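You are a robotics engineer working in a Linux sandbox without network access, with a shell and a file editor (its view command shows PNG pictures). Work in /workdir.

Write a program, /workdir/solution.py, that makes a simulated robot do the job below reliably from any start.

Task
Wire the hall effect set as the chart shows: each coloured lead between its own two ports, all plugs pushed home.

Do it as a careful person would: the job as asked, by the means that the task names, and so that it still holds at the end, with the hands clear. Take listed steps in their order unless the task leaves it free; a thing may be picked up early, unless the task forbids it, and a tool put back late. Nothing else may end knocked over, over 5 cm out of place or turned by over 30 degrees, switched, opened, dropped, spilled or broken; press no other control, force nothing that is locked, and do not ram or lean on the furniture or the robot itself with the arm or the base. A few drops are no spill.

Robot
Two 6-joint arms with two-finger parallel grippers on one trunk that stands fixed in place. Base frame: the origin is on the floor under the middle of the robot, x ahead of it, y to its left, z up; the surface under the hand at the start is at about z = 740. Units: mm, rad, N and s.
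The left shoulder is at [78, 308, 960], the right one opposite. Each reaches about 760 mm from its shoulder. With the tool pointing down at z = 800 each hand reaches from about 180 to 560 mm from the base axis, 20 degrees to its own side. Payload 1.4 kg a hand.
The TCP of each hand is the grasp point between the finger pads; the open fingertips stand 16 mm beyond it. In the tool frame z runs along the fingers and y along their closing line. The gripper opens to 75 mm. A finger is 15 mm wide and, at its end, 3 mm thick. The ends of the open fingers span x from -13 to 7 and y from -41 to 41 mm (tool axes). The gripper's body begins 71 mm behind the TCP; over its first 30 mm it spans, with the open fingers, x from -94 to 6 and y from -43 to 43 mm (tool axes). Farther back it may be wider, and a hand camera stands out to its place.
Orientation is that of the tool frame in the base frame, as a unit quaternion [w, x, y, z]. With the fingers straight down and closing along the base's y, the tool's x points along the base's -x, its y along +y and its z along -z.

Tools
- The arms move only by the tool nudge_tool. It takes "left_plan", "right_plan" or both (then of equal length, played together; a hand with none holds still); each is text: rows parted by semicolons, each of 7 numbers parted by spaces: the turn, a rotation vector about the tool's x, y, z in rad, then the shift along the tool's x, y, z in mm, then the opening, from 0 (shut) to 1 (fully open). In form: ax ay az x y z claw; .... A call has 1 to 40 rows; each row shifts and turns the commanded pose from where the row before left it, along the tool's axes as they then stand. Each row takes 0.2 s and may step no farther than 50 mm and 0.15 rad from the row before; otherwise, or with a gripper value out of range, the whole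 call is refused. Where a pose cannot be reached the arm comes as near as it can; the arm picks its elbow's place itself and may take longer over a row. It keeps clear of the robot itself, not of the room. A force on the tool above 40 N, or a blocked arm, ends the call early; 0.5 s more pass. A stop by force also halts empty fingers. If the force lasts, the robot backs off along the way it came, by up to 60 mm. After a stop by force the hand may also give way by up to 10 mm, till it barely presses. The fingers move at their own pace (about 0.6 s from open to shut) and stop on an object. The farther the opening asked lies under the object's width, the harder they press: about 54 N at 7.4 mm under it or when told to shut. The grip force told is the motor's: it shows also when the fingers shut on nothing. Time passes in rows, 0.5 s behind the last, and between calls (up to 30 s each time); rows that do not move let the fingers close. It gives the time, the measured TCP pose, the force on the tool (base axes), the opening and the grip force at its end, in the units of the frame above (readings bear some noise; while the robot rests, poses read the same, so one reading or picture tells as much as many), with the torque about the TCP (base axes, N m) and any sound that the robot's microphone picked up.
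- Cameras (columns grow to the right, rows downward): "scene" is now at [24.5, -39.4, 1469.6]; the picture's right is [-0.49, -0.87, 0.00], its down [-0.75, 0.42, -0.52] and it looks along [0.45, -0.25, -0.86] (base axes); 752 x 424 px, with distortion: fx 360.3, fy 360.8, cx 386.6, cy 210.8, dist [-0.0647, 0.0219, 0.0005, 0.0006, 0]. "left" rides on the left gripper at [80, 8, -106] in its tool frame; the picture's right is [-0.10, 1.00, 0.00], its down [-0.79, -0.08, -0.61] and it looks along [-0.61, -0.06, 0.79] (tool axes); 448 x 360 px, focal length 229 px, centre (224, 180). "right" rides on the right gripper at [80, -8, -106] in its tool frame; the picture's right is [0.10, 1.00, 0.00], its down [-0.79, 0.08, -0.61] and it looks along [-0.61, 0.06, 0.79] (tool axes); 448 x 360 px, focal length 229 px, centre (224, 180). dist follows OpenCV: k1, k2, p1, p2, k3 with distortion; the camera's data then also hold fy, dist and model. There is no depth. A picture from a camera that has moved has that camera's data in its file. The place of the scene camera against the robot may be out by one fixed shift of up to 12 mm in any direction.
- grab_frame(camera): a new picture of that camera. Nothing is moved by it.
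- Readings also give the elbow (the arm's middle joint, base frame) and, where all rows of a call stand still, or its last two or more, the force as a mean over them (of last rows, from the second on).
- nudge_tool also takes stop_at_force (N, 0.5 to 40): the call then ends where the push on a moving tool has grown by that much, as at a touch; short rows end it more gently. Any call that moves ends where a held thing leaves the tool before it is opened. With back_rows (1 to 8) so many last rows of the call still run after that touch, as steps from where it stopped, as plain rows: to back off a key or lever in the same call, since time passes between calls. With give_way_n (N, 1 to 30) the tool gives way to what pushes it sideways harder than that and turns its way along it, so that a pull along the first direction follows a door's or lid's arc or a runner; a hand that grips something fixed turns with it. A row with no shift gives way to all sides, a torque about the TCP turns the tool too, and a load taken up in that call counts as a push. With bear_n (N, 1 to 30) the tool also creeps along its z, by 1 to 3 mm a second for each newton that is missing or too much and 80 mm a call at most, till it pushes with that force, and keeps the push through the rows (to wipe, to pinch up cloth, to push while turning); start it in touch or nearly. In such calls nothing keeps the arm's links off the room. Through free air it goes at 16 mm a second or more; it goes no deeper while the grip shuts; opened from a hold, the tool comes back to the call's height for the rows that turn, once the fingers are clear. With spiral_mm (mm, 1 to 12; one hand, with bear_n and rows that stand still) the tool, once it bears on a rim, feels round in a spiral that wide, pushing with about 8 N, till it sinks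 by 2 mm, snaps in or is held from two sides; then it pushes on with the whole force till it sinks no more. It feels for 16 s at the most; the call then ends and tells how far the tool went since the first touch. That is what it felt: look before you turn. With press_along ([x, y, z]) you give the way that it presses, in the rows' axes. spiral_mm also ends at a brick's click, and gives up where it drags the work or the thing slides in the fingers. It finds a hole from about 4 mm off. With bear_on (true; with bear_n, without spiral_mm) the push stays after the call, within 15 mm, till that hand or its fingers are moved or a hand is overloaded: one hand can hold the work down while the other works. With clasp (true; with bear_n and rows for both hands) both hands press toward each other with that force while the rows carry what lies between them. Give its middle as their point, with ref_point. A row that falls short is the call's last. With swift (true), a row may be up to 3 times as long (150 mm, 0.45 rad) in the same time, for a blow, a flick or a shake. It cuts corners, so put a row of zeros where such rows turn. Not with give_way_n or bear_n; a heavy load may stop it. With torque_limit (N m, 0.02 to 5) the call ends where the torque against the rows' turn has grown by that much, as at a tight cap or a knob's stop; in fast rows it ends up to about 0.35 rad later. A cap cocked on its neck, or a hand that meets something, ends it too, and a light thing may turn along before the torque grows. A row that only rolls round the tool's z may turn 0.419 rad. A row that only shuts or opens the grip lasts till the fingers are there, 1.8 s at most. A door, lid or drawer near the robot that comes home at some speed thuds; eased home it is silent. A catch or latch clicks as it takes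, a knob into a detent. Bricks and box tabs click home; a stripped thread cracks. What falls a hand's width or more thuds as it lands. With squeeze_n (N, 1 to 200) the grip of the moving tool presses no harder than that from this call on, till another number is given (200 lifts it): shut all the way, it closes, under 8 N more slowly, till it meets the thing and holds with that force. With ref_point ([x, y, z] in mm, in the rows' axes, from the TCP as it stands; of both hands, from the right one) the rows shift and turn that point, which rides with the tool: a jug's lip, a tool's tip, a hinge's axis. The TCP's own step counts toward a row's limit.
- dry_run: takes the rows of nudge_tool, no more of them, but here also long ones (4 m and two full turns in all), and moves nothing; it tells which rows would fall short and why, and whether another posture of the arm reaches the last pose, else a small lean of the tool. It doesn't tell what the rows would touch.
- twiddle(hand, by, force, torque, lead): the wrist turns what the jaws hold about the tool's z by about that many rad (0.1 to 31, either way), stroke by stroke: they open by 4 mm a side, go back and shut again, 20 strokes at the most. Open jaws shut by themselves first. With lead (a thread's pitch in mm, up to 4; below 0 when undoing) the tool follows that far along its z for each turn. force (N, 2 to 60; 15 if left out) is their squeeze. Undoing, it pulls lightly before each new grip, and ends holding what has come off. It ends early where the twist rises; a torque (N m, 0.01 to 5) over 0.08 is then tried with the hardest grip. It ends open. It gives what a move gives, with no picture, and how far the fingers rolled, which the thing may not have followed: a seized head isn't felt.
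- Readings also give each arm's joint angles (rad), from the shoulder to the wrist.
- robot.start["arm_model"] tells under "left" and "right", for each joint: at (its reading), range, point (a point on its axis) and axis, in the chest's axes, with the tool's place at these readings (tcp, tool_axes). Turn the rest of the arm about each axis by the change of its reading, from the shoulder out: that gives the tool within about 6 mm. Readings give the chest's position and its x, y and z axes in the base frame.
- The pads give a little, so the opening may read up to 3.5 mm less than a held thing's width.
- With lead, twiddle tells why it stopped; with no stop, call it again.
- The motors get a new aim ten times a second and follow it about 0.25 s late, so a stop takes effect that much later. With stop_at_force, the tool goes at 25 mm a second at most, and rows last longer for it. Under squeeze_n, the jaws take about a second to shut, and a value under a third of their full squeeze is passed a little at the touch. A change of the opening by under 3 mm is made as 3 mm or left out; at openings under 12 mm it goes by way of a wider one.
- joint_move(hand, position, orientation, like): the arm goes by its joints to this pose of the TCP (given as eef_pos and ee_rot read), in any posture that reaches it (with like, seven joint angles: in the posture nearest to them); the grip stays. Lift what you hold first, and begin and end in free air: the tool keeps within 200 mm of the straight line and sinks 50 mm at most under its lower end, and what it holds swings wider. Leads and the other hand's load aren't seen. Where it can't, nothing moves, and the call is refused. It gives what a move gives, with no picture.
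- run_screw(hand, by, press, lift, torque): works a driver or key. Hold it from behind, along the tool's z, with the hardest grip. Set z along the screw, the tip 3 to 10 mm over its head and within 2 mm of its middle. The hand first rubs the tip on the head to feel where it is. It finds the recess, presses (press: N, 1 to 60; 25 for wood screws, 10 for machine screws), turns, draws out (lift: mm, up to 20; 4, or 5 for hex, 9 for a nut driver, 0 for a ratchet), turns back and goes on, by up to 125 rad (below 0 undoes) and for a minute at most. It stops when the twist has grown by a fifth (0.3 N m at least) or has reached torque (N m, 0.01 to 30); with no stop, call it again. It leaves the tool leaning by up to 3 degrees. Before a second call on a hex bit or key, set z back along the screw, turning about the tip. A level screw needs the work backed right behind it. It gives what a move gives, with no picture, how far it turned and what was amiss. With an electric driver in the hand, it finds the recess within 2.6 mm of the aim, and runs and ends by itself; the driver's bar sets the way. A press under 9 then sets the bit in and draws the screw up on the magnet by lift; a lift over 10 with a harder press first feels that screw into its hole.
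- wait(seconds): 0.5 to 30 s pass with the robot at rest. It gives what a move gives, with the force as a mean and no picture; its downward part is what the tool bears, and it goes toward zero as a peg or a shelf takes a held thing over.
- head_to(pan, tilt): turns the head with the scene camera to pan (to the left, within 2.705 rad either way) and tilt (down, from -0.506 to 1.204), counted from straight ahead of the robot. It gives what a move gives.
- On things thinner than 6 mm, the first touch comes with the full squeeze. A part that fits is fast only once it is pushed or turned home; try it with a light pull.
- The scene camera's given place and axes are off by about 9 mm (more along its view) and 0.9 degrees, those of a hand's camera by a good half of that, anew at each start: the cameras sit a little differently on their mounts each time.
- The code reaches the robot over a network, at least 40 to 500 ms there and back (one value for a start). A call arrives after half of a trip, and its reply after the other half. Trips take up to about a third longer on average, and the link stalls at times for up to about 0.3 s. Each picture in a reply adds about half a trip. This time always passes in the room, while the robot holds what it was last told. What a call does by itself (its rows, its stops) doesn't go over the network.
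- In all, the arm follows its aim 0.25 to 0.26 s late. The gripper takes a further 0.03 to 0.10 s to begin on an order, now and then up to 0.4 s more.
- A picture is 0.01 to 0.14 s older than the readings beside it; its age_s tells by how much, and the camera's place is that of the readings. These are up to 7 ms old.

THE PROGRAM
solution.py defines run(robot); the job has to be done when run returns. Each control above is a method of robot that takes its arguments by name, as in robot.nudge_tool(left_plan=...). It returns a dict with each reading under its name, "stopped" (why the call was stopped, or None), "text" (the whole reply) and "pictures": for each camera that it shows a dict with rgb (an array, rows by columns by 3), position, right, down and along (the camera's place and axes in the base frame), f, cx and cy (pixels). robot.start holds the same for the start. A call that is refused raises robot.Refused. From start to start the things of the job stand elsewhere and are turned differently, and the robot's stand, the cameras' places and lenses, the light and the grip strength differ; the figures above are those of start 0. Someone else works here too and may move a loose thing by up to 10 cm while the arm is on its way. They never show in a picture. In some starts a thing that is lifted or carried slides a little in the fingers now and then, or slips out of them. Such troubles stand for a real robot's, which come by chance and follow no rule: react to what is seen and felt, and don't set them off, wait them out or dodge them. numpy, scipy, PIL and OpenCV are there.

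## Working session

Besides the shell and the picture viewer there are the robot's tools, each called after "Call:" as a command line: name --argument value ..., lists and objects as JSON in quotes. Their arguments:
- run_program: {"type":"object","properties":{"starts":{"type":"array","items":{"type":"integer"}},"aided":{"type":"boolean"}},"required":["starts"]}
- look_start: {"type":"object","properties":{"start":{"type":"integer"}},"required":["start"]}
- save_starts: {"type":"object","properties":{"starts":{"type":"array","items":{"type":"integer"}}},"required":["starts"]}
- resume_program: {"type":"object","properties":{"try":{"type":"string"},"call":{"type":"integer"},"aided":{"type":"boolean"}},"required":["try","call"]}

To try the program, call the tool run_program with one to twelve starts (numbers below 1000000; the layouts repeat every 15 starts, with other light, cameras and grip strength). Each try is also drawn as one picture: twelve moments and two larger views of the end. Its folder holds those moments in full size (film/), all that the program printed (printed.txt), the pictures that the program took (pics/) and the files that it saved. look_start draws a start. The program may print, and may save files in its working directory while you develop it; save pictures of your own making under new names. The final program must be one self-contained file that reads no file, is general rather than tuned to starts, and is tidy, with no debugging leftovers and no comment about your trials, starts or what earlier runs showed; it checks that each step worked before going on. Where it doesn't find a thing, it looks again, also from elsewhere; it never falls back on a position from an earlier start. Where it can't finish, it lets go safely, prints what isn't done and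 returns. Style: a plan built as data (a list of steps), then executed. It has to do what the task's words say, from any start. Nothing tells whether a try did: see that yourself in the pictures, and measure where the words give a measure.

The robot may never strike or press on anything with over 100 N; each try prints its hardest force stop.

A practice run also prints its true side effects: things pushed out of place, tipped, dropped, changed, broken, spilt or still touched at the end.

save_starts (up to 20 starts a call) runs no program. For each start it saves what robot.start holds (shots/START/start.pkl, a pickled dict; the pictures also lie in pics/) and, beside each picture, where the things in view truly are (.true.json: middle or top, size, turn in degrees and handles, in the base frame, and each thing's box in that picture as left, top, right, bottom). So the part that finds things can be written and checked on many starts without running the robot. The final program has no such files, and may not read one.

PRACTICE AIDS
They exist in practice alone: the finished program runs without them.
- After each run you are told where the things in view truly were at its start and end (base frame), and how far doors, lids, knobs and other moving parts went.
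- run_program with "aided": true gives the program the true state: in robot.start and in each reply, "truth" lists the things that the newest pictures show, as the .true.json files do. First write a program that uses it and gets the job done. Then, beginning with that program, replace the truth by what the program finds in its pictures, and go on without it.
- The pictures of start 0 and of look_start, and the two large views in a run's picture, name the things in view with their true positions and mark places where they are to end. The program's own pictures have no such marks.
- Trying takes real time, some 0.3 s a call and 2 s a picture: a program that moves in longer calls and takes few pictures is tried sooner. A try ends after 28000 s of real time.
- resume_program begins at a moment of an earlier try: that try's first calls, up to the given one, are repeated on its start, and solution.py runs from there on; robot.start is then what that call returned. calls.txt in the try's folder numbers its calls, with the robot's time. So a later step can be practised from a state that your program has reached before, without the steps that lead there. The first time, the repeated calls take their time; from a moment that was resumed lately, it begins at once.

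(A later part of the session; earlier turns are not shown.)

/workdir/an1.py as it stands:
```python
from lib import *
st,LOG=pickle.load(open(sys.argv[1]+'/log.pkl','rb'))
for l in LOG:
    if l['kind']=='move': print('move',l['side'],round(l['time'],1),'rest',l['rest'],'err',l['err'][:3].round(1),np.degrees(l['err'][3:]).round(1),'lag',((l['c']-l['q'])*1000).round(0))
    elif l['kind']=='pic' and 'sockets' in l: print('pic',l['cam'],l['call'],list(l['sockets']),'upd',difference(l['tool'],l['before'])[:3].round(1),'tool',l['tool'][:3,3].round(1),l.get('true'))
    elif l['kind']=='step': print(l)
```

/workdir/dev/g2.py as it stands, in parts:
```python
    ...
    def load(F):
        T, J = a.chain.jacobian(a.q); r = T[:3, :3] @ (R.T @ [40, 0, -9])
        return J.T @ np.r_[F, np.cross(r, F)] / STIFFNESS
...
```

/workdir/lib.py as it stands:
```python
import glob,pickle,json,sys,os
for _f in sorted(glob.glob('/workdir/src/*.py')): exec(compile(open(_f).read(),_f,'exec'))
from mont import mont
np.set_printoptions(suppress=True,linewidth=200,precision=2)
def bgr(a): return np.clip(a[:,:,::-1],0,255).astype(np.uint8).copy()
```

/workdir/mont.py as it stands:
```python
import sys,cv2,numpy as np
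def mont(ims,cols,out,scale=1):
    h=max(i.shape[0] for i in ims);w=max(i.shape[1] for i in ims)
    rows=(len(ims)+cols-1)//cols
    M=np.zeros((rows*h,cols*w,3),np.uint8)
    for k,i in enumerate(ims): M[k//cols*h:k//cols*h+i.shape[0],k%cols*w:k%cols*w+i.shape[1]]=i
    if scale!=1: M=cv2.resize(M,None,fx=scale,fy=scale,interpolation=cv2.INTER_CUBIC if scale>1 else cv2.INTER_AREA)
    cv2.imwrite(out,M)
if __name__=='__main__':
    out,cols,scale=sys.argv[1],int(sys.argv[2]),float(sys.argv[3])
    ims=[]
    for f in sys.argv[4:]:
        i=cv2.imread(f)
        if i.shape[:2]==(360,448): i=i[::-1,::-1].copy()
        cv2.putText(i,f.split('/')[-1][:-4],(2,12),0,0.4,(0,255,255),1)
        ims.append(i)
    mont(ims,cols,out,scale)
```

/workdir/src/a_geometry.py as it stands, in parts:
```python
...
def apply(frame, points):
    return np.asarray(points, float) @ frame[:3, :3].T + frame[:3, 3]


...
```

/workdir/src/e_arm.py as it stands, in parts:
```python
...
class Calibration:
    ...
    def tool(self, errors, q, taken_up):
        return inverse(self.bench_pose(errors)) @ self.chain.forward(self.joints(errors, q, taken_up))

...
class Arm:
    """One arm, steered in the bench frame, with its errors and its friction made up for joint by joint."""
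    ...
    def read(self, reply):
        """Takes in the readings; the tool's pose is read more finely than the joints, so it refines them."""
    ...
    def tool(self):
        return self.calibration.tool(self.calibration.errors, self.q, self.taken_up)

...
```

```bash
cd /workdir && cut -c1-230 runs/013_start0/printed.txt | head -70
```

```text
['black', 'green', 'blue', 'red', 'white', 'yellow']
[54 #46] pick right black plug at -53, -74, turned 0 tilt 0.5 back False cost 0.8
[68 #55] insert 6
    push 3 roll 0.0 touch [-0.2 -0.1 -2. ] ([527.0, -133.0, 772.0], -90.0, 89) 3:-1.2 6:-1.3 9:-1.0 False ([527.0, -133.0, 772.0], -90.0, 88)
    push 3 roll 0.0 touch [ 2.4 -0.2  2.6] ([530.0, -132.0, 776.0], -90.0, 89) 3:2.7 6:3.2 9:4.3 12:8.1 15:8.9 18:9.7 21:9.5 23:9.6 False ([539.0, -132.0, 777.0], -90.0, 88)
    push 3 roll 0.0 touch [10.6 -0.1  4.8] ([539.0, -132.0, 777.0], -91.0, 87) 3:10.1 6:10.2 9:10.0 12:9.7 15:9.4 18:9.2 21:8.8 23:8.8 False ([539.0, -132.0, 777.0], -91.0, 87)
    push 3 roll 0.0 touch [10.2 -0.5  4.9] ([538.0, -132.0, 777.0], -91.0, 88) 3:9.9 6:9.4 9:9.3 12:9.2 15:8.8 18:8.5 21:8.3 23:8.0 False ([538.0, -132.0, 777.0], -91.0, 87)
    push 3 roll 0.0 touch [ 9.8 -0.3  4.9] ([538.0, -132.0, 777.0], -91.0, 88) 3:9.1 6:8.9 9:8.6 12:8.3 15:7.9 18:7.8 21:7.8 False ([538.0, -132.0, 777.0], -91.0, 87)
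    push 3 roll 0.0 touch [9.2 0.1 4.7] ([537.0, -132.0, 777.0], -91.0, 87) 3:8.4 6:8.1 9:7.9 12:7.7 15:7.7 18:7.2 False ([537.0, -132.0, 777.0], -91.0, 87)
    push 3 roll 0.0 touch [6.5 0.6 4.5] ([535.0, -132.0, 777.0], -91.0, 88) 3:6.0 6:5.5 9:5.3 False ([535.0, -132.0, 778.0], -91.0, 86)
    push 3 roll 0.0 touch [-0.8  1.   0.6] ([527.0, -130.0, 774.0], -91.0, 86) 3:-1.6 6:-1.6 9:-1.7 False ([527.0, -130.0, 774.0], -91.0, 86)
black lead: the black plug does not go into port 3
[179 #139] set_down right black plug at -120, -24, turned 0 tilt 0.5 back False cost 0.0
[190 #147] pick right black plug at -56, 10, turned -2 tilt 0.5 back False cost 0.9
[203 #156] insert 6
    push 3 roll 0.0 touch [-3.4 -1.5 -4.2] ([527.0, -134.0, 771.0], -90.0, 89) 3:-3.4 6:-3.7 9:-3.7 False ([527.0, -134.0, 770.0], -90.0, 88)
    push 3 roll 0.0 touch [-2.4 -0.  -0.2] ([528.0, -132.0, 775.0], -90.0, 89) 3:-3.0 6:-2.6 9:5.6 12:7.6 15:11.4! True ([543.0, -132.0, 776.0], -90.0, 90)
[232 #178] pick right black plug at -83, -41, turned 23 tilt 0.5 back False cost 0.7
[245 #187] insert 2
    push OUT- roll 0.4 touch [ 0.9 -0.5  1.1] ([529.0, 90.0, 776.0], -90.0, 90) 3:3.0 6:4.9 9:8.8 12:10.6 15:11.8 18:12.4 21:15.9! True ([543.0, 90.0, 776.0], -91.0, 89)
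[269 #204] pick right green plug at -66, -228, turned -7 tilt 0.5 back False cost 0.7
[281 #213] insert 3
    push SHIELD roll 0.0 touch [2.5 0.5 1.2] None 3:2.9 6:3.6 9:8.3 12:9.4 15:10.2 18:10.8 21:14.7! True None
[304 #230] pick right green plug at -109, -209, turned -72 tilt 0.7 back False cost 4.1
[317 #239] insert 0
    push GUARD roll 0.55 touch [2.5 0.7 2.7] None 3:4.5 6:9.7 9:11.5 12:16.2! True None
[338 #254] pick left blue plug at -113, 286, turned 1 tilt 0.6 back False cost 1.6
[352 #263] lift_out [-109.85   -8.33  465.  ]
[362 #265] insert 7
    push 4 roll -0.55 touch [ 3.5 -6.6  9.9] ([527.0, -184.0, 785.0], -91.0, 90) 3:3.4 6:3.9 9:4.3 False ([527.0, -185.0, 787.0], -92.0, 89)
    push 4 roll -0.55 touch [ 4.  -6.9  9.6] ([527.0, -185.0, 784.0], -93.0, 91) 3:3.6 6:4.2 9:4.3 False ([527.0, -185.0, 787.0], -92.0, 89)
    push 4 roll -0.55 touch [ 4.3 -6.9 11.5] ([527.0, -185.0, 785.0], -93.0, 91) 3:3.8 6:4.0 9:4.5 False ([527.0, -185.0, 788.0], -93.0, 89)
    push 4 roll -0.55 touch [ 4.2 -7.1  9.5] ([527.0, -185.0, 784.0], -93.0, 91) 3:3.8 6:4.3 9:4.7 False ([527.0, -185.0, 787.0], -92.0, 89)
    push 4 roll -0.55 touch [ 4.8 -5.9  8.4] ([527.0, -184.0, 782.0], -93.0, 91) 3:3.5 6:4.4 9:4.5 False ([527.0, -184.0, 783.0], -92.0, 89)
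    push 4 roll -0.55 touch [ 4.5 -5.3  9.4] ([527.0, -183.0, 783.0], -93.0, 91) 3:4.0 6:4.2 9:4.5 False ([527.0, -183.0, 785.0], -92.0, 89)
    push 4 roll -0.55 touch [ 4.7 -3.6  7. ] ([527.0, -182.0, 781.0], -92.0, 91) 3:4.0 6:4.1 9:4.3 False ([527.0, -181.0, 783.0], -92.0, 89)
    push 4 roll -0.55 touch [ 4.7 -3.5  7.5] ([527.0, -181.0, 781.0], -93.0, 91) 3:4.0 6:4.0 9:4.3 False ([527.0, -182.0, 783.0], -92.0, 89)
blue lead: the blue plug does not go into port 4
[440 #323] set_down left blue plug at -120, -53, turned 0 tilt 0.5 back False cost 0.0
Traceback (most recent call last):
  File "solution.py", line 1312, in wire
    action(argument)
    ~~~~~~^^^^^^^^^^
  File "solution.py", line 1364, in g
    return f(self, *a, **k)
  File "solution.py", line 1271, in insert
    raise Trouble(f"the {self.colour} plug does not go into port {PORT_NAMES[port]}")
<run_path>.Trouble: the blue plug does not go into port 4

During handling of the above exception, another exception occurred:

Traceback (most recent call last):
  File "solution.py", line 1395, in run
    for c in order: job.wire(c)
                    ~~~~~~~~^^^
  File "solution.py", line 1315, in wire
    self.recover()
    ~~~~~~~~~~~~^^
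  File "solution.py", line 1299, in recover
    self.set_down(Grip(arm, Plug(self.colour, place, 0.0), BEST_TILT))
    ~~~~~~~~~~~~~^^^^^^^^^^^^^^^^^^^^^^^^^^^^^^^^^^^^^^^^^^^^^^^^^^^^^
  File "solution.py", line 1364, in g
    return f(self, *a, **k)
  File "solution.py", line 1237, in set_down
    arm.move(*self.carry(arm, grip.tool()), grip.tool(CARRY_HEIGHT - 15), grip.tool(14), speed=170)
    ~~~~~~~~^^^^^^^^^^^^^^^^^^^^^^^^^^^^^^^^^^^^^^^^^^^^^^^^^^^^^^^^^^^^^^^^^^^^^^^^^^^^^^^^^^^^^^^
```

View /workdir/runs/013_start0/film.png

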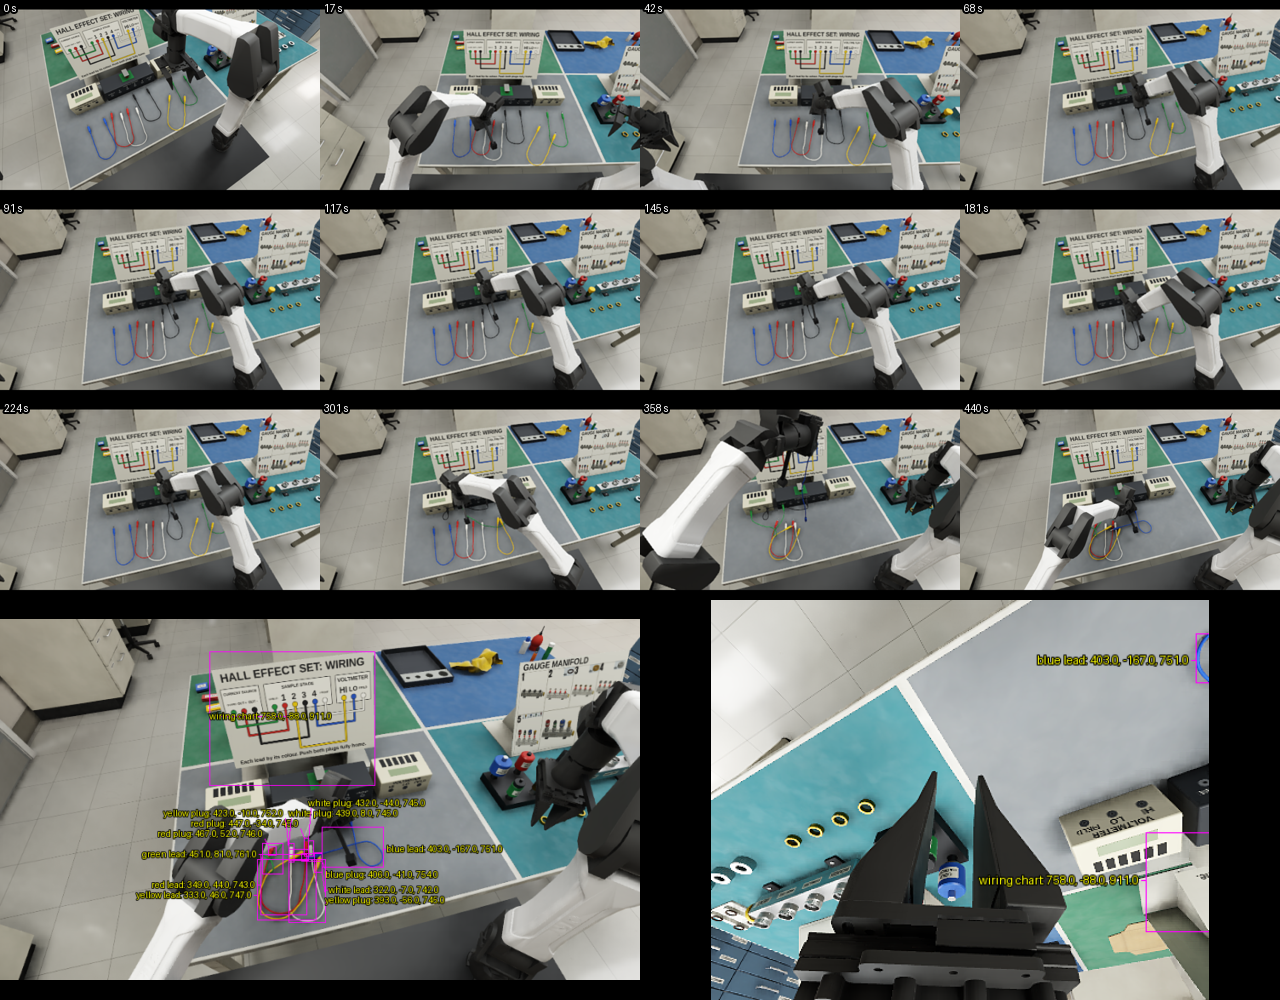

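```bash
cd /workdir && python3 an1.py runs/013_start0 | sed -n '29,200p' | cut -c1-200
```

```text
{'kind': 'step', 'name': 'pick', 'arg': 'right black plug at -53, -74, turned 0 tilt 0.5 back False cost 0.8', 'call': 46, 'time': 54.3}
move right 59.7 rest 1 err [-1.2  1.3  0.7] [-0.1  0.   0.4] lag [  3.  27.   9. -26. -15. -12.]
pic right 48 [3, 4, 5, 6, 7, 8, 9] upd [ 0.7 -0.3  0.4] tool [-64.9 -73.3  68. ] None
move right 61.8 rest 1 err [-0.7  1.5  0.1] [-0.  -0.1 -0.1] lag [-10.  27.   8. -22.  12.  15.]
move right 63.5 rest 0 err [1.  0.5 0.6] [ 0.4 -0.1 -0.3] lag [ -7.  27.  12. -23. -12.  14.]
pic right 53 [4, 5, 9] upd [ 0.7 -0.2  1. ] tool [-60.  -78.8  18.2] ([509.0, -189.0, 746.0], -92.0, 90)
move right 68.0 rest 0 err [-2.  -0.9 -3.6] [0.  0.5 0.1] lag [ -2. -36. -21.  26. -19.  14.]
pic right 55 [4, 5, 6, 9] upd [0.2 1.2 0.1] tool [-61.8 -78.4  36.6] ([507.0, -189.0, 764.0], -92.0, 89)
{'kind': 'step', 'name': 'insert', 'arg': '6', 'call': 55, 'time': 68.0}
move right 70.4 rest 1 err [-2.1 -1.  -1.8] [0.1 0.3 0.3] lag [ -7.  28. -28. -17. -10.  -9.]
pic right 57 [3, 4, 7, 8] upd [ 0.4  0.7 -0. ] tool [-70.7 -22.9  44.6] ([499.0, -133.0, 772.0], -90.0, 89)
move right 72.6 rest 1 err [ 0.4 -0.6  0. ] [-0.  -0.1  0.1] lag [ -8.  28. -24.  26.  -8.  -7.]
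move right 74.1 rest 0 err [-3.1  0.1 -1.6] [-0.1  0.5 -0.1] lag [-11.  28. -29.  20. -16.  -6.]
move right 80.5 rest 0 err [-1.2 -2.1 -3.6] [-0.3  0.6  0. ] lag [  8. -39.  13. -28.  16.  19.]
move right 82.2 rest 1 err [ 0.4 -0.2 -0.3] [ 0.2 -0.  -0.5] lag [ -7.  26. -23.  26. -18. -13.]
move right 83.7 rest 0 err [-0.6 -0.1  1. ] [ 0.  -0.  -0.2] lag [ -8.  31. -26.  24. -19. -16.]
move right 95.9 rest 0 err [34.9  1.4  1.4] [ 1.7 -6.7 -0.9] lag [ 26. -67.  32. 112.   2.  29.]
move right 97.9 rest 1 err [17.4  1.6  2.5] [ 1.  -3.9 -1.3] lag [ 11.  17. -20. 101. -34.  21.]
move right 99.6 rest 0 err [ 7.3 -0.3  3.4] [ 0.6 -1.9 -0.7] lag [ -3.  26. -26.  74. -33. -15.]
move right 112.0 rest 0 err [34.7  1.2  1.6] [ 1.6 -6.7 -1. ] lag [ 26. -66.  32. 110.   0.  30.]
move right 113.9 rest 1 err [16.2  1.6  2.1] [ 0.9 -3.5 -1.3] lag [ 10.  10. -15. 107. -44.  22.]
move right 115.6 rest 0 err [ 6.9 -0.7  3.6] [ 0.9 -1.7 -0.8] lag [ -1.  22. -25.  81. -32. -17.]
move right 128.2 rest 0 err [34.4  1.5  1.6] [ 1.8 -6.7 -1. ] lag [ 26. -65.  31. 110.   2.  28.]
move right 130.1 rest 1 err [15.3  1.3  2. ] [ 1.1 -3.4 -1.3] lag [ 11.   7. -16. 115. -46.  20.]
move right 131.8 rest 0 err [ 6.5 -0.7  3.7] [ 1.1 -1.6 -0.6] lag [ -1.  19. -27.  85. -27. -17.]
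move right 144.9 rest 0 err [33.8  1.5  1.6] [ 1.8 -6.4 -1.3] lag [ 25. -66.  35. 100.   1.  21.]
move right 146.8 rest 1 err [14.9  1.1  1.9] [ 1.  -3.5 -0.9] lag [ 11.   5. -19. 122. -46. -13.]
move right 148.5 rest 0 err [ 6.  -0.2  3.8] [ 0.9 -1.3 -0.7] lag [ -2.  15. -19.  72. -31. -16.]
move right 160.5 rest 0 err [33.2  1.5  1.6] [ 2.1 -6.  -1.2] lag [ 28. -65.  36.  97.   9.  21.]
move right 162.4 rest 1 err [13.5  1.3  2.2] [ 1.  -2.9 -0.9] lag [ 11.   4. -14. 106. -41. -15.]
move right 164.1 rest 0 err [3.3 0.2 4. ] [ 1.1 -0.8 -0.5] lag [ -2.  18. -20.  65. -25. -20.]
move right 170.3 rest 0 err [10.   3.3  1.1] [ 0.7 -2.  -0.2] lag [  6. -40.  21.  10.  10.  13.]
move right 171.8 rest 1 err [-6.1  0.9  4.4] [0.7 1.3 0.2] lag [ -7.  26. -19.  21. -16. -16.]
move right 173.3 rest 0 err [-3.6  0.6  1. ] [ 0.1  0.6 -0. ] lag [-10.  26. -22. -35.  19. -20.]
move right 179.3 rest 0 err [-0.6 -1.4 -2.6] [-0.1  0.8  0.1] lag [  9. -39.  19. -34.  21.  19.]
{'kind': 'step', 'name': 'set_down', 'arg': 'right black plug at -120, -24, turned 0 tilt 0.5 back False cost 0.0', 'call': 139, 'time': 179.3}
move right 181.4 rest 1 err [0.7 0.4 1.3] [ 0.2 -0.2 -0.2] lag [  5.  22.  11. -24.  14.  14.]
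move right 182.9 rest 0 err [1.1 0.5 1.9] [ 0.1 -0.3 -0.3] lag [  4.  24.  12. -24.  12.  13.]
move right 186.9 rest 0 err [-1.5 -1.7 -2.1] [-0.4  0.5 -0.1] lag [ -6. -34. -18.  28.   8. -14.]
move right 190.2 rest 0 err [-1.   2.8 -1. ] [ 0.5  0.1 -0.4] lag [ -8.  22. -26.  31. -19. -23.]
{'kind': 'step', 'name': 'pick', 'arg': 'right black plug at -56, 10, turned -2 tilt 0.5 back False cost 0.9', 'call': 147, 'time': 190.2}
move right 194.9 rest 1 err [0.1 2.3 3.5] [ 0.4 -0.2 -0.1] lag [  2.  26.  13. -28.  16.   9.]
pic right 149 [2, 3, 4, 7, 8] upd [ 0.3 -0.2 -0.1] tool [-66.3  12.2  70.3] None
move right 197.0 rest 1 err [0.9 1.7 2.1] [ 0.1 -0.5 -0. ] lag [-11.  28.  11. -23.  13. -15.]
move right 198.6 rest 0 err [-1.3  0.9  0. ] [0.3 0.2 0.2] lag [ -9.  28.   7. -24. -16. -13.]
pic right 154 [3, 7, 8] upd [1.  0.1 0.6] tool [-65.6   9.7  18. ] ([506.0, -101.0, 746.0], -92.0, 90)
move right 203.1 rest 0 err [-3.2 -2.  -5. ] [-0.3  1.2  0.1] lag [ -7. -41. -14.  20. -15.  -7.]
pic right 156 [3, 4, 7, 8] upd [-0.6  0.8 -0.6] tool [-69.4   8.4  34.4] ([502.0, -102.0, 761.0], -92.0, 89)
{'kind': 'step', 'name': 'insert', 'arg': '6', 'call': 156, 'time': 203.1}
move right 205.5 rest 1 err [-2.2  0.5 -2.4] [0.1 0.8 0.2] lag [ -9.  20. -15. -32. -15. -14.]
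pic right 158 [3, 4, 7, 8] upd [0.3 0.5 0. ] tool [-70.9 -21.5  44. ] ([501.0, -131.0, 771.0], -90.0, 90)
move right 207.5 rest 1 err [-4.  -1.1 -1. ] [-0.2  0.8 -0. ] lag [-10.  28. -22.  20. -13. -16.]
move right 209.1 rest 0 err [-6.1 -1.2 -3. ] [-0.4  1.7 -0.1] lag [-11.  23. -16.  -3. -15. -15.]
move right 215.3 rest 0 err [ 0.8 -1.8 -3.1] [-0.1  0.5  0.2] lag [  9. -41.  19. -32.  21.  16.]
move right 217.2 rest 1 err [-1.7 -0.3 -0.9] [-0.2  0.3  0. ] lag [-11.  27. -23.  23. -20. -15.]
move right 218.7 rest 0 err [-5.2  0.   0.2] [-0.1  1.1  0. ] lag [-13.  32. -22.   2. -15. -18.]
move right 228.5 rest 0 err [ 1.3 -0.5 -2. ] [-0.2  0.2  0.1] lag [  5. -39.  19.  23.  16.  12.]
move right 232.1 rest 0 err [-0.  -0.5 -1.4] [-0.   0.1 -0.7] lag [ -9.  24. -24.  28. -21. -25.]
{'kind': 'step', 'name': 'pick', 'arg': 'right black plug at -83, -41, turned 23 tilt 0.5 back False cost 0.7', 'call': 178, 'time': 232.1}
move right 236.9 rest 1 err [ 0.3  0.1 -1.6] [ 0.   0.3 -0.1] lag [  4.  20.  17. -32. -18. -17.]
pic right 180 [0, 1, 2, 3, 7, 8] upd [ 0.5 -1.3  0. ] tool [-92.6 -46.2  65.3] None
move right 239.0 rest 1 err [3.6 0.1 2. ] [ 0.4 -0.5 -0.1] lag [ -6.  24. -17. -26. -15. -10.]
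move right 240.5 rest 0 err [2.3 0.2 1.9] [ 0.2 -0.3 -0.2] lag [  5.  26.  15. -27.  14. -13.]
pic right 185 [0, 1, 2, 3, 8] upd [ 0.7 -0.5  0.3] tool [-89.8 -46.3  17.8] ([479.0, -151.0, 745.0], -67.0, 90)
move right 245.2 rest 0 err [ 1.6 -0.7 -1.1] [-0.3  0.2 -0. ] lag [  4. -38. -11.  18.  16. -13.]
pic right 187 [0, 1, 2, 3, 7, 8] upd [-0.1  0.4  0.1] tool [-88.2 -46.5  38.8] ([480.0, -151.0, 766.0], -67.0, 90)
{'kind': 'step', 'name': 'insert', 'arg': '2', 'call': 187, 'time': 245.2}
move right 248.4 rest 1 err [ 3.3 -4.   0.8] [-0.5 -0.3  0.6] lag [ -2.  25. -19.  21. -16.   5.]
pic right 189 [0, 1, 3, 4] upd [-0.6 -1.5 -2.3] tool [-66.3 190.1  44. ] ([503.0, 85.0, 772.0], -90.0, 90)
move right 250.5 rest 1 err [ 0.5 -2.6  2. ] [-0.5 -0.  -0.1] lag [ -8.  30. -19.   9. -23.   7.]
move right 252.0 rest 0 err [-2.  -0.6  1.4] [-0.2  0.4  0.1] lag [-10.  32. -19.   2. -17. -14.]
move right 264.3 rest 0 err [ 0.9  1.2 -4.9] [ 0.2 -0.1 -0.1] lag [ -9. -41.  10.  30.  14. -10.]
move right 268.7 rest 0 err [ 2.5 -1.1 -1.7] [-0.1 -0.3 -0.6] lag [ -9.  22. -20.  25. -19. -25.]
{'kind': 'step', 'name': 'pick', 'arg': 'right green plug at -66, -228, turned -7 tilt 0.5 back False cost 0.7', 'call': 204, 'time': 268.7}
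move right 272.7 rest 1 err [ 0.7  1.2 -0.2] [ 0.3 -0.2  0.2] lag [  4.  27.   9. -22. -13.  11.]
pic right 206 [7, 8, 11] upd [0.7 0.4 0.9] tool [ -75.5 -224.9   67.6] None
move right 274.8 rest 1 err [ 0.3  0.3 -0.1] [ 0.   0.  -0.1] lag [-10.  27.  12. -25.  16.  12.]
move right 276.3 rest 0 err [ 1.  -0.2  0.4] [ 0.1  0.1 -0.2] lag [ -9.  25.  17. -32.  15.  11.]
pic right 211 [7, 8] upd [0.6 0.8 0.4] tool [ -74.5 -228.6   17.9] None
move right 281.0 rest 0 err [ 1.5 -0.1 -0.6] [-0.1 -0.3  0. ] lag [ -9. -32. -20.  25.   8.   8.]
pic right 213 [7, 8, 11] upd [ 0.4 -0.2 -0. ] tool [ -72.5 -228.8   39.3] None
{'kind': 'step', 'name': 'insert', 'arg': '3', 'call': 213, 'time': 281.0}
move right 284.9 rest 1 err [7.7 2.6 1. ] [ 1.3 -1.2 -0.4] lag [ -3.  24. -16.   6. -17. -17.]
pic right 215 [0, 4, 5] upd [-0.3  0.6 -0.6] tool [-61.6 115.8  46.9] None
move right 286.8 rest 1 err [1.3 0.5 2. ] [ 0.3 -0.1 -0.5] lag [ -8.  26. -11.  10. -20. -17.]
move right 288.2 rest 0 err [-0.5  0.4  1.2] [0.3 0.  0.2] lag [ -8.  31. -20.  15. -15. -15.]
move right 300.6 rest 0 err [ 3.9  1.9 -1.8] [ 0.2 -0.2  0.1] lag [  6. -45.  30.  14.  17.  14.]
move right 304.5 rest 0 err [ 1.  -1.6 -3.2] [-0.2 -0.1 -0.5] lag [ -7.  21. -21.  27. -21. -23.]
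{'kind': 'step', 'name': 'pick', 'arg': 'right green plug at -109, -209, turned -72 tilt 0.7 back False cost 4.1', 'call': 230, 'time': 304.5}
move right 308.6 rest 1 err [-0.1  0.7 -0.5] [0.  0.3 0.2] lag [  3.  23.  13. -27.  17.  14.]
pic right 232 [9, 10, 11] upd [1.6 1.4 0.5] tool [-110.7 -196.4   66. ] None
move right 310.8 rest 1 err [0.1 0.4 0.9] [-0.4  0.2  0.3] lag [-12.  24.  15. -31.  12. -11.]
move right 312.3 rest 0 err [0.9 0.6 0.7] [0.  0.2 0.2] lag [-11.  23.  20. -36. -19.  -9.]
pic right 237 [9, 10, 11] upd [0.7 0.6 0.2] tool [-110.4 -200.1   17.4] None
move right 316.6 rest 0 err [-0.4  2.3 -2.9] [1.  0.3 0. ] lag [-11. -35. -12.  15. -19.  -7.]
pic right 239 [9, 10, 11] upd [ 0.4  0.8 -0.2] tool [-110.5 -197.1   36.4] None
{'kind': 'step', 'name': 'insert', 'arg': '0', 'call': 239, 'time': 316.6}
move right 321.5 rest 1 err [ 2.  -6.7 -2.7] [-0.5  0.2 -0.5] lag [ -4.  29. -29. -22. -20. -13.]
pic right 241 [] upd [0. 0. 0.] tool [-66.9 277.8  41.3] None
move right 323.6 rest 1 err [2.8 0.4 3. ] [ 0.2 -0.2 -0. ] lag [ -8.  27. -13.   8. -18. -12.]
move right 324.9 rest 0 err [-0.5  0.5  2.4] [ 0.2 -0.3  0.2] lag [-10.  35. -27.  19. -18.  -8.]
move right 333.5 rest 0 err [-0.3 -1.7 -7.8] [-0.6  0.5 -0.2] lag [ -8. -45.  19. -28.  10.  -5.]
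move right 338.0 rest 0 err [ 2.1 -1.4 -2.7] [-0.5 -0.4 -0.9] lag [ -9.  27. -26.  30. -21. -29.]
{'kind': 'step', 'name': 'pick', 'arg': 'left blue plug at -113, 286, turned 1 tilt 0.6 back False cost 1.6', 'call': 254, 'time': 338.0}
move left 343.2 rest 1 err [8.3 2.4 2.8] [ 0.1 -1.   0.8] lag [ 16.  14.  31. -20. -25.  20.]
pic left 256 [4] upd [ 1.2 -0.5  1.1] tool [-114.4  287.5   70.5] None
move left 345.4 rest 1 err [5.7 7.3 1.5] [ 0.7 -0.5  0.9] lag [  2.  14.  34. -23.   6.  30.]
move left 347.0 rest 0 err [5.6 2.2 2.6] [ 0.3 -0.9  0.5] lag [ 16.  15.  32. -17. -27.  21.]
pic left 261 [] upd [0. 0. 0.] tool [-117.1  287.4   17.2] ([448.0, 177.0, 746.0], -87.0, 90)
move left 351.7 rest 0 err [ 4.8 -2.2 -0.6] [-0.5 -0.8  0. ] lag [ 16. -39.  -9.  46. -26.  22.]
pic left 263 [4] upd [ 0.7 -0.1  0.4] tool [-111.6  285.1   39. ] ([453.0, 175.0, 767.0], -88.0, 91)
{'kind': 'step', 'name': 'lift_out', 'arg': '[-109.85   -8.33  465.  ]', 'call': 263, 'time': 351.7}
move left 358.4 rest 4 err [-2.1 -0.7 -1.5] [ 1.1 -1.  -0.2] lag [  2.  27. -41.  40. -33.   2.]
move left 362.1 rest 0 err [7.9 0.2 1.7] [-0.  -1.4  0.3] lag [ -1.  17. -21.  49.  -1.  32.]
{'kind': 'step', 'name': 'insert', 'arg': '7', 'call': 265, 'time': 362.1}
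move left 365.0 rest 1 err [12.4  4.8  6.4] [ 1.1 -1.3  0.2] lag [  4.  14.  12.   5. -30.   8.]
pic left 267 [4, 5, 8, 9, 10, 11] upd [-3.6 -2.5 -1.4] tool [-60.3 -59.4  49.5] ([504.0, -177.0, 779.0], -91.0, 91)
move left 366.9 rest 1 err [11.6 -0.1  9.4] [-0.4 -0.9  0.5] lag [  3.   6.  22.  11. -27.  24.]
move left 368.4 rest 0 err [ 0.5 -6.1  9.8] [-0.9 -0.  -0.5] lag [ -6.  11.  17.  -2. -13.  24.]
move left 374.7 rest 0 err [  5.5   8.3 -14.4] [2.1 0.5 0.4] lag [ 17. -64.  57. -51.   5.  37.]
move left 376.4 rest 1 err [11.1 -0.6 11.5] [-1.1 -1.   0.8] lag [  4.  11.  17.  14. -27.  33.]
move left 377.9 rest 0 err [ 1.1 -5.8  9.1] [-0.6 -0.6 -1.4] lag [-4. 10. 18.  5. -9.  1.]
move left 384.0 rest 0 err [  5.7   7.9 -13.5] [1.9 0.4 0.3] lag [ 18. -62.  54. -46.   7.  36.]
move left 385.8 rest 1 err [10.7 -0.5 11.3] [-1.1 -1.   0.9] lag [  3.  11.  19.  12. -29.  32.]
move left 387.3 rest 0 err [ 1.3 -5.8 10.6] [-0.7 -1.1 -1.3] lag [ -5.  18.   8.  13. -16.   3.]
move left 393.4 rest 0 err [  5.4   8.3 -14.4] [1.9 0.1 0.3] lag [ 17. -60.  44. -34.   4.  38.]
move left 395.1 rest 1 err [ 9.9 -1.1  9.8] [-1.2 -0.9  0.6] lag [  3.  10.  18.  14. -25.  33.]
move left 396.7 rest 0 err [ 1.3 -5.8  9. ] [-0.6 -0.6 -1.6] lag [-3.  8. 26. -0. -7.  4.]
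move left 402.8 rest 0 err [  4.9   8.8 -14.5] [2.  0.3 0.3] lag [ 18. -59.  43. -37.   6.  38.]
move left 404.5 rest 1 err [ 9.6  0.3 11. ] [-1.  -0.9  0.8] lag [  4.  14.  14.  10. -27.  33.]
move left 406.0 rest 0 err [ 1.8 -4.8  7.8] [-0.7 -0.7 -1.4] lag [-2. 12. 15.  8. -8.  2.]
move left 412.1 rest 0 err [  5.2   7.6 -13.7] [ 2.   0.3 -0. ] lag [ 18. -62.  52. -43.   9.  42.]
move left 413.8 rest 1 err [ 9.2 -0.4  9.2] [-1.  -1.   0.5] lag [  3.  13.  13.  15. -26.  20.]
move left 415.5 rest 0 err [ 1.5 -4.3  8.7] [-0.5 -0.9 -1.3] lag [ -3.  18.   7.  13. -13.   1.]
move left 421.6 rest 0 err [  4.6   9.  -14.4] [1.9 0.6 0.2] lag [ 19. -59.  44. -42.  11.  38.]
move left 423.3 rest 1 err [9.3 0.3 9.4] [-1.1 -0.9  0.8] lag [  4.  17.   8.  19. -27.  32.]
move left 424.8 rest 0 err [ 1.7 -2.6  6.4] [-0.1 -0.7 -1.3] lag [ -2.  16.  10.  10. -12.   7.]
move left 431.1 rest 0 err [  5.    8.9 -15.1] [2.  0.3 0.2] lag [ 18. -60.  41. -34.   7.  40.]
move left 432.8 rest 1 err [8.1 0.1 7.1] [-0.7 -0.8  0.6] lag [  2.  13.  14.  15. -27.  36.]
move left 434.1 rest 0 err [ 1.7 -2.4  6.9] [-0.2 -0.8 -1.4] lag [ -2.  18.   6.  13. -13.   6.]
move left 440.2 rest 0 err [  4.9   9.2 -15.4] [2.  0.4 0.2] lag [ 19. -60.  41. -36.   8.  39.]
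{'kind': 'step', 'name': 'set_down', 'arg': 'left blue plug at -120, -53, turned 0 tilt 0.5 back False cost 0.0', 'call': 323, 'time': 440.2}
```

```bash
cd /workdir && cat > an2.py <<'E'
from lib import *
st,LOG=pickle.load(open(sys.argv[1]+'/log.pkl','rb'))
lo,hi=int(sys.argv[2]),int(sys.argv[3]); side=sys.argv[4]; colour=sys.argv[5]
class R: start=st
arm=Arm(R,side)
held=None
for l in LOG:
    if l['kind']=='pic' and l['cam']==side and 'errors' in l:
        arm.calibration.errors=l['errors']; arm.calibration.bench=l['bench0']; held=l.get('held',held)
    if l['kind']=='call' and lo<=l['call']<=hi and l['name']!='dry_run':
        r=l['reply']; arm.read(r); arm.command=arm.q+np.array([-1,1,-1,1,-1,-1])*.03
        P=arm.tool@held
        T=[t for t in r.get('truth',[]) if t['name']==colour+' plug']; tcp=np.array(r[side+'_eef_pos'])
        t=min(T,key=lambda t:np.linalg.norm(np.array(t['centre'])-tcp)) if T else None
        F=np.array(r[side+'_force']); M=np.array(r[side+'_moment'])
        print(l['call'],l['name'][:5],'F',F,'M',M,'ctr',apply(P,[3,0,0]).round(1),'pitch %.1f yaw %.1f'%(np.degrees(P[2,0]),np.degrees(P[1,0])),t and (t['centre'],t['yaw'],t.get('tilt')),r[side+'_grip_width'],[x for x in r['text'].splitlines() if x.startswith('heard')],(r['stopped'] or '')[:50])
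E
python3 an2.py runs/013_start0 56 90 right black; echo; python3 an2.py runs/013_start0 157 175 right black;echo; python3 an2.py runs/013_start0 188 201 right black
```

```text
56 nudge F [-7.2 -2.9  2.2] M [ 0.    0.1  -0.07] ctr [-56.  -22.7  33.7] pitch 0.0 yaw 0.4 ([499.0, -133.0, 772.0], -90.0, 89) 9.9 [] 
58 nudge F [-9.4 -3.2  1.9] M [ 0.05 -0.16 -0.06] ctr [-35.5 -22.9  35.1] pitch 0.1 yaw 0.1 ([520.0, -133.0, 773.0], -90.0, 89) 9.9 [] 
59 nudge F [-10.1  -3.1   1. ] M [ 0.03 -0.13 -0.07] ctr [-28.1 -22.1  33.4] pitch -0.5 yaw -0.1 ([527.0, -133.0, 772.0], -90.0, 89) 9.9 [] 
60 nudge F [-12.9  -2.9   2.5] M [-0.03 -0.14 -0.12] ctr [-27.2 -23.5  33.9] pitch -0.3 yaw 0.1 ([527.0, -133.0, 772.0], -90.0, 89) 9.9 [] 
61 nudge F [-16.   -3.6   1.6] M [-0.03 -0.07 -0.03] ctr [-26.1 -24.7  34.8] pitch -0.3 yaw -0.0 ([527.0, -133.0, 772.0], -90.0, 88) 9.9 [] 
62 nudge F [-16.4  -3.7   3.3] M [-0.04 -0.01 -0.06] ctr [-24.9 -25.3  35.3] pitch -0.1 yaw -0.1 ([527.0, -133.0, 772.0], -90.0, 88) 9.9 [] 
63 nudge F [2.2 2.5 0.2] M [ 0.07 -0.02 -0.02] ctr [-27.5 -22.5  34.3] pitch -0.7 yaw 0.2 ([527.0, -133.0, 772.0], -90.0, 88) 9.9 [] 
64 nudge F [ 8.2  2.1 -3.3] M [-0.07  0.17  0.11] ctr [-54.9 -21.9  35.2] pitch -0.1 yaw 0.2 ([500.0, -135.0, 771.0], -90.0, 89) 9.9 [] 
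65 nudge F [-8.6 -3.   2.1] M [ 0.02 -0.15 -0.15] ctr [-35.4 -22.   36.3] pitch 0.1 yaw -0.4 ([520.0, -133.0, 775.0], -91.0, 89) 9.9 [] 
66 nudge F [-9.7 -2.7  1.3] M [ 0.04 -0.18 -0.08] ctr [-25.3 -21.9  37.7] pitch 0.1 yaw -0.1 ([530.0, -132.0, 776.0], -90.0, 89) 9.9 [] 
67 nudge F [-13.3  -2.7   2.1] M [ 0.02 -0.13 -0.13] ctr [-23.2 -23.1  38.2] pitch -0.1 yaw 0.1 ([531.0, -133.0, 777.0], -90.0, 89) 9.9 [] 
68 nudge F [-14.4  -3.4   1.8] M [-0.02  0.04 -0.15] ctr [-21.5 -24.3  39.1] pitch 0.1 yaw -0.0 ([532.0, -133.0, 777.0], -90.0, 89) 9.9 [] 
69 nudge F [-18.5  -3.    0.8] M [-0.04  0.08 -0.08] ctr [-19.4 -25.   39.7] pitch 0.4 yaw -0.1 ([533.0, -133.0, 776.0], -90.0, 89) 9.9 [] 
70 nudge F [-20.1  -3.5   1.9] M [-0.05  0.09 -0.07] ctr [-14.6 -25.9  40.4] pitch 1.0 yaw -0.3 ([537.0, -132.0, 776.0], -90.0, 89) 9.9 [] 
71 nudge F [-26.2  -3.8   2.1] M [-0.02  0.01 -0.11] ctr [-12.8 -26.8  40.8] pitch 0.8 yaw -0.3 ([538.0, -133.0, 776.0], -90.0, 89) 9.9 [] 
72 nudge F [-30.8  -4.8   2. ] M [-0.02  0.   -0.06] ctr [-10.7 -27.5  41.5] pitch 0.6 yaw -0.4 ([538.0, -132.0, 777.0], -90.0, 89) 9.9 [] 
73 nudge F [-32.7  -3.6   2.2] M [-0.02  0.11 -0.07] ctr [ -9.8 -28.3  42.2] pitch 0.6 yaw -0.4 ([538.0, -132.0, 777.0], -90.0, 88) 9.9 [] 
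74 nudge F [-36.3  -4.9   1.4] M [-0.01 -0.02 -0.07] ctr [ -8.9 -28.7  42.5] pitch 0.6 yaw -0.4 ([539.0, -132.0, 777.0], -90.0, 88) 9.9 [] 
75 nudge F [1.4 3.7 1.6] M [ 0.01 -0.16 -0.06] ctr [-15.  -23.   39.1] pitch -0.9 yaw -0.1 ([539.0, -132.0, 777.0], -90.0, 88) 9.9 [] 
76 nudge F [ 19.9   3.5 -10.9] M [-0.03  0.37  0.3 ] ctr [-18.4 -16.8  40.4] pitch 6.9 yaw -0.8 ([539.0, -132.0, 775.0], -91.0, 93) 9.9 [] 
77 nudge F [-2.6 -3.  -2.8] M [-0.01 -0.2   0.03] ctr [-18.5 -16.7  38.7] pitch 4.0 yaw -1.1 ([539.0, -132.0, 776.0], -92.0, 90) 9.9 [] 
78 nudge F [-7.1 -2.5 -0.7] M [ 0.04 -0.49 -0.13] ctr [-17.1 -21.   39.1] pitch 1.9 yaw -0.5 ([539.0, -132.0, 777.0], -91.0, 87) 9.9 [] 
79 nudge F [-13.7  -1.3  -0.8] M [-0.11 -0.58 -0.37] ctr [-15.7 -22.7  39.4] pitch 0.2 yaw -0.5 ([539.0, -132.0, 777.0], -91.0, 87) 9.9 [] 
80 nudge F [-13.9  -2.7   0.2] M [-0.02 -0.28 -0.19] ctr [-14.6 -23.7  40.2] pitch 0.3 yaw -0.6 ([539.0, -132.0, 777.0], -91.0, 87) 9.9 [] 
81 nudge F [-19.7  -3.4   0.3] M [-0.08 -0.57 -0.25] ctr [-13.5 -25.   40.7] pitch 0.2 yaw -0.6 ([539.0, -132.0, 777.0], -91.0, 87) 9.9 [] 
82 nudge F [-20.9  -2.6   0.8] M [ 0.02 -0.25 -0.27] ctr [-12.7 -25.6  41.3] pitch 0.4 yaw -0.7 ([539.0, -132.0, 777.0], -91.0, 87) 9.9 [] 
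83 nudge F [-27.8  -5.2  -0.3] M [-0.03 -0.42 -0.13] ctr [-11.7 -26.7  41.6] pitch 0.3 yaw -0.8 ([539.0, -132.0, 777.0], -91.0, 87) 9.9 [] 
84 nudge F [-28.3  -3.8   1.5] M [-0.01 -0.19 -0.22] ctr [-10.7 -27.1  42.1] pitch 0.5 yaw -0.7 ([539.0, -132.0, 777.0], -91.0, 87) 9.9 [] 
85 nudge F [-33.7  -4.8   0.2] M [-0.03 -0.39 -0.19] ctr [ -9.9 -28.   42.8] pitch 0.5 yaw -0.8 ([539.0, -132.0, 777.0], -91.0, 87) 9.9 [] 
86 nudge F [-35.9  -6.1  -0.2] M [ 0.01 -0.36 -0.16] ctr [ -9.2 -28.4  43.3] pitch 0.5 yaw -0.8 ([539.0, -132.0, 777.0], -91.0, 87) 9.9 [] 
87 nudge F [4.6 4.6 1.4] M [ 0.01 -0.18 -0.02] ctr [-15.4 -22.5  39.7] pitch -0.9 yaw -0.5 ([539.0, -132.0, 777.0], -91.0, 87) 9.9 [] 
88 nudge F [ 19.    4.2 -10.6] M [0.06 0.42 0.36] ctr [-18.6 -17.   40.6] pitch 6.9 yaw -0.9 ([538.0, -132.0, 775.0], -90.0, 93) 9.9 [] 
89 nudge F [-2.4 -3.2 -3.8] M [-0.06 -0.19  0.06] ctr [-19.6 -16.7  38.6] pitch 3.6 yaw -1.0 ([538.0, -132.0, 776.0], -92.0, 90) 9.9 [] 
90 nudge F [-6.1 -2.4 -2. ] M [ 0.04 -0.41 -0.19] ctr [-17.8 -20.7  39.3] pitch 1.8 yaw -0.6 ([538.0, -132.0, 777.0], -91.0, 88) 9.9 [] 

157 nudge F [-8.1 -1.7  2.1] M [-0.05  0.12 -0.1 ] ctr [-56.4 -21.3  32.7] pitch -0.5 yaw 0.3 ([501.0, -131.0, 771.0], -90.0, 90) 9.9 [] 
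159 nudge F [-8.9 -2.8  1.6] M [ 0.06 -0.15 -0.11] ctr [-40.1 -23.5  33.8] pitch -0.8 yaw 0.0 ([518.0, -134.0, 773.0], -90.0, 89) 9.9 [] 
160 nudge F [-9.4 -2.5  0.8] M [-0.03 -0.15 -0.1 ] ctr [-30.8 -23.4  31.7] pitch -1.5 yaw -0.0 ([527.0, -134.0, 771.0], -90.0, 89) 9.9 [] 
161 nudge F [-4.2  0.2  3.5] M [-0.11  0.13 -0.13] ctr [-29.6 -24.5  32.2] pitch -1.3 yaw 0.1 ([527.0, -134.0, 771.0], -90.0, 88) 9.9 [] 
162 nudge F [-8.4 -0.8  3.5] M [-0.13  0.18 -0.09] ctr [-28.5 -25.9  32.6] pitch -1.1 yaw 0.0 ([527.0, -134.0, 771.0], -90.0, 88) 9.9 [] 
163 nudge F [-11.8  -1.    3.9] M [-0.09  0.26 -0.09] ctr [-27.3 -26.5  33.2] pitch -0.9 yaw -0.0 ([527.0, -134.0, 771.0], -90.0, 89) 9.9 [] 
164 nudge F [ 1.   1.3 -0.2] M [-0.01 -0.03 -0.02] ctr [-30.2 -23.8  32.5] pitch -1.5 yaw 0.2 ([527.0, -134.0, 770.0], -90.0, 88) 9.9 [] 
165 nudge F [ 8.6  3.6 -2.4] M [0.   0.16 0.13] ctr [-52.9 -21.5  34.8] pitch 0.0 yaw 0.3 ([505.0, -134.0, 771.0], -90.0, 90) 9.9 [] 
166 nudge F [-7.7 -3.1  1.3] M [ 0.05 -0.14 -0.12] ctr [-37.6 -22.3  34.5] pitch -0.2 yaw 0.1 ([520.0, -133.0, 774.0], -90.0, 90) 9.9 [] 
167 nudge F [-10.4  -3.2   3.1] M [ 0.02 -0.19 -0.15] ctr [-29.9 -21.8  35.5] pitch -1.0 yaw 0.1 ([528.0, -132.0, 775.0], -90.0, 89) 9.9 [] 
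168 nudge F [-12.   -2.1   3.2] M [ 0.02 -0.12 -0.12] ctr [-28.9 -22.9  36.4] pitch -0.8 yaw 0.0 ([528.0, -132.0, 775.0], -90.0, 89) 9.9 [] 
169 nudge F [-16.9  -2.2   2.4] M [-0.04 -0.12 -0.16] ctr [-27.4 -24.3  37.1] pitch -0.6 yaw 0.1 ([528.0, -132.0, 775.0], -90.0, 89) 9.9 [] 
170 nudge F [-13.5  -1.8   0.4] M [-0.01  0.13 -0.05] ctr [-17.9 -25.1  38.8] pitch 1.0 yaw -0.5 ([537.0, -132.0, 776.0], -90.0, 90) 9.9 [] 
171 nudge F [-23.5  -4.4   2.8] M [-0.01 -0.01 -0.1 ] ctr [-15.1 -26.1  39.3] pitch 0.2 yaw -0.3 ([539.0, -132.0, 776.0], -90.0, 89) 9.9 [] 
172 nudge F [-24.2  -4.1   1.9] M [ 0.01  0.03 -0.12] ctr [-10.1 -26.9  39.9] pitch 0.7 yaw -0.5 ([543.0, -132.0, 776.0], -90.0, 90) 9.9 ['heard: snap'] 
173 nudge F [0.4 0.8 2.5] M [ 0.03 -0.16 -0.01] ctr [-13.9 -22.6  38.1] pitch -0.2 yaw -0.2 ([543.0, -132.0, 776.0], -90.0, 90) 9.9 [] 
174 nudge F [ 1.3  0.8 -0.6] M [0.   0.11 0.  ] ctr [-13.9 -22.8  38.1] pitch -0.2 yaw -0.1 ([543.0, -132.0, 776.0], -90.0, 90) 23.2 [] 
175 nudge F [ 8.   1.5 -2.8] M [ 0.08 -0.09  0.1 ] ctr [-28.4 -21.   68.5] pitch -0.4 yaw 0.2 ([543.0, -132.0, 776.0], -90.0, 90) 23.2 [] 

188 nudge F [-7.9 -7.2  2.3] M [ 0.02 -0.17 -0.05] ctr [-51.7 196.3  35.9] pitch 0.3 yaw 0.5 ([504.0, 85.0, 772.0], -90.0, 90) 9.9 [] 
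190 nudge F [-9.3 -8.   1.8] M [ 0.02 -0.15 -0.02] ctr [-35.4 197.2  36.8] pitch -0.0 yaw -0.3 ([521.0, 88.0, 776.0], -90.0, 90) 9.9 [] 
191 nudge F [-11.2  -7.8   2.3] M [ 0.06 -0.14 -0.13] ctr [-27.  199.3  36.1] pitch -0.4 yaw 0.1 ([529.0, 90.0, 776.0], -90.0, 90) 9.9 [] 
192 nudge F [-14.6  -7.4   2.9] M [ 0.07 -0.09 -0.08] ctr [-23.1 197.4  36.8] pitch -0.2 yaw -0.0 ([531.0, 90.0, 776.0], -90.0, 90) 9.9 [] 
193 nudge F [-15.8  -7.3   3. ] M [ 0.05 -0.07 -0.11] ctr [-20.2 195.9  37.1] pitch -0.2 yaw -0.2 ([532.0, 90.0, 776.0], -90.0, 89) 9.9 [] 
194 nudge F [-17.1  -5.4   1. ] M [-0.09  0.19 -0.01] ctr [-15.3 194.7  37.5] pitch 0.2 yaw -0.5 ([536.0, 90.0, 776.0], -90.0, 90) 9.9 [] 
195 nudge F [-25.2  -9.7   3. ] M [-0.03 -0.02 -0.08] ctr [-12.5 192.8  37.3] pitch 0.2 yaw -0.6 ([537.0, 90.0, 776.0], -90.0, 90) 9.9 [] 
196 nudge F [-25.9  -8.1   2.7] M [-0.03  0.01 -0.1 ] ctr [-10.4 191.6  38.2] pitch -0.2 yaw -0.5 ([538.0, 90.0, 776.0], -90.0, 89) 9.9 [] 
197 nudge F [-30.7 -10.5   3.6] M [ 0.01  0.05 -0.09] ctr [ -8.8 190.   38.3] pitch -0.2 yaw -0.6 ([539.0, 90.0, 777.0], -90.0, 89) 9.9 [] 
198 nudge F [-31.2  -8.8   2.3] M [-0.19  0.46  0.06] ctr [ -3.9 188.7  38.7] pitch -0.0 yaw -0.9 ([542.0, 90.0, 776.0], -91.0, 89) 9.9 ['heard: snap'] 
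199 nudge F [4.9 5.  1.8] M [ 0.1  -0.15 -0.07] ctr [-10.9 198.6  37.7] pitch -1.2 yaw 0.0 ([543.0, 90.0, 776.0], -91.0, 89) 9.9 [] 
200 nudge F [ 5.5  5.8 -0.1] M [-0.03  0.15  0.01] ctr [-10.7 193.8  34.3] pitch -1.3 yaw -0.5 ([543.0, 90.0, 776.0], -90.0, 89) 22.8 [] 
201 nudge F [ 9.1  7.  -2.7] M [ 0.17  0.   -0.01] ctr [-24.6 181.9  58.4] pitch -1.4 yaw -0.5 ([543.0, 89.0, 776.0], -89.0, 89) 22.8 [] 
```

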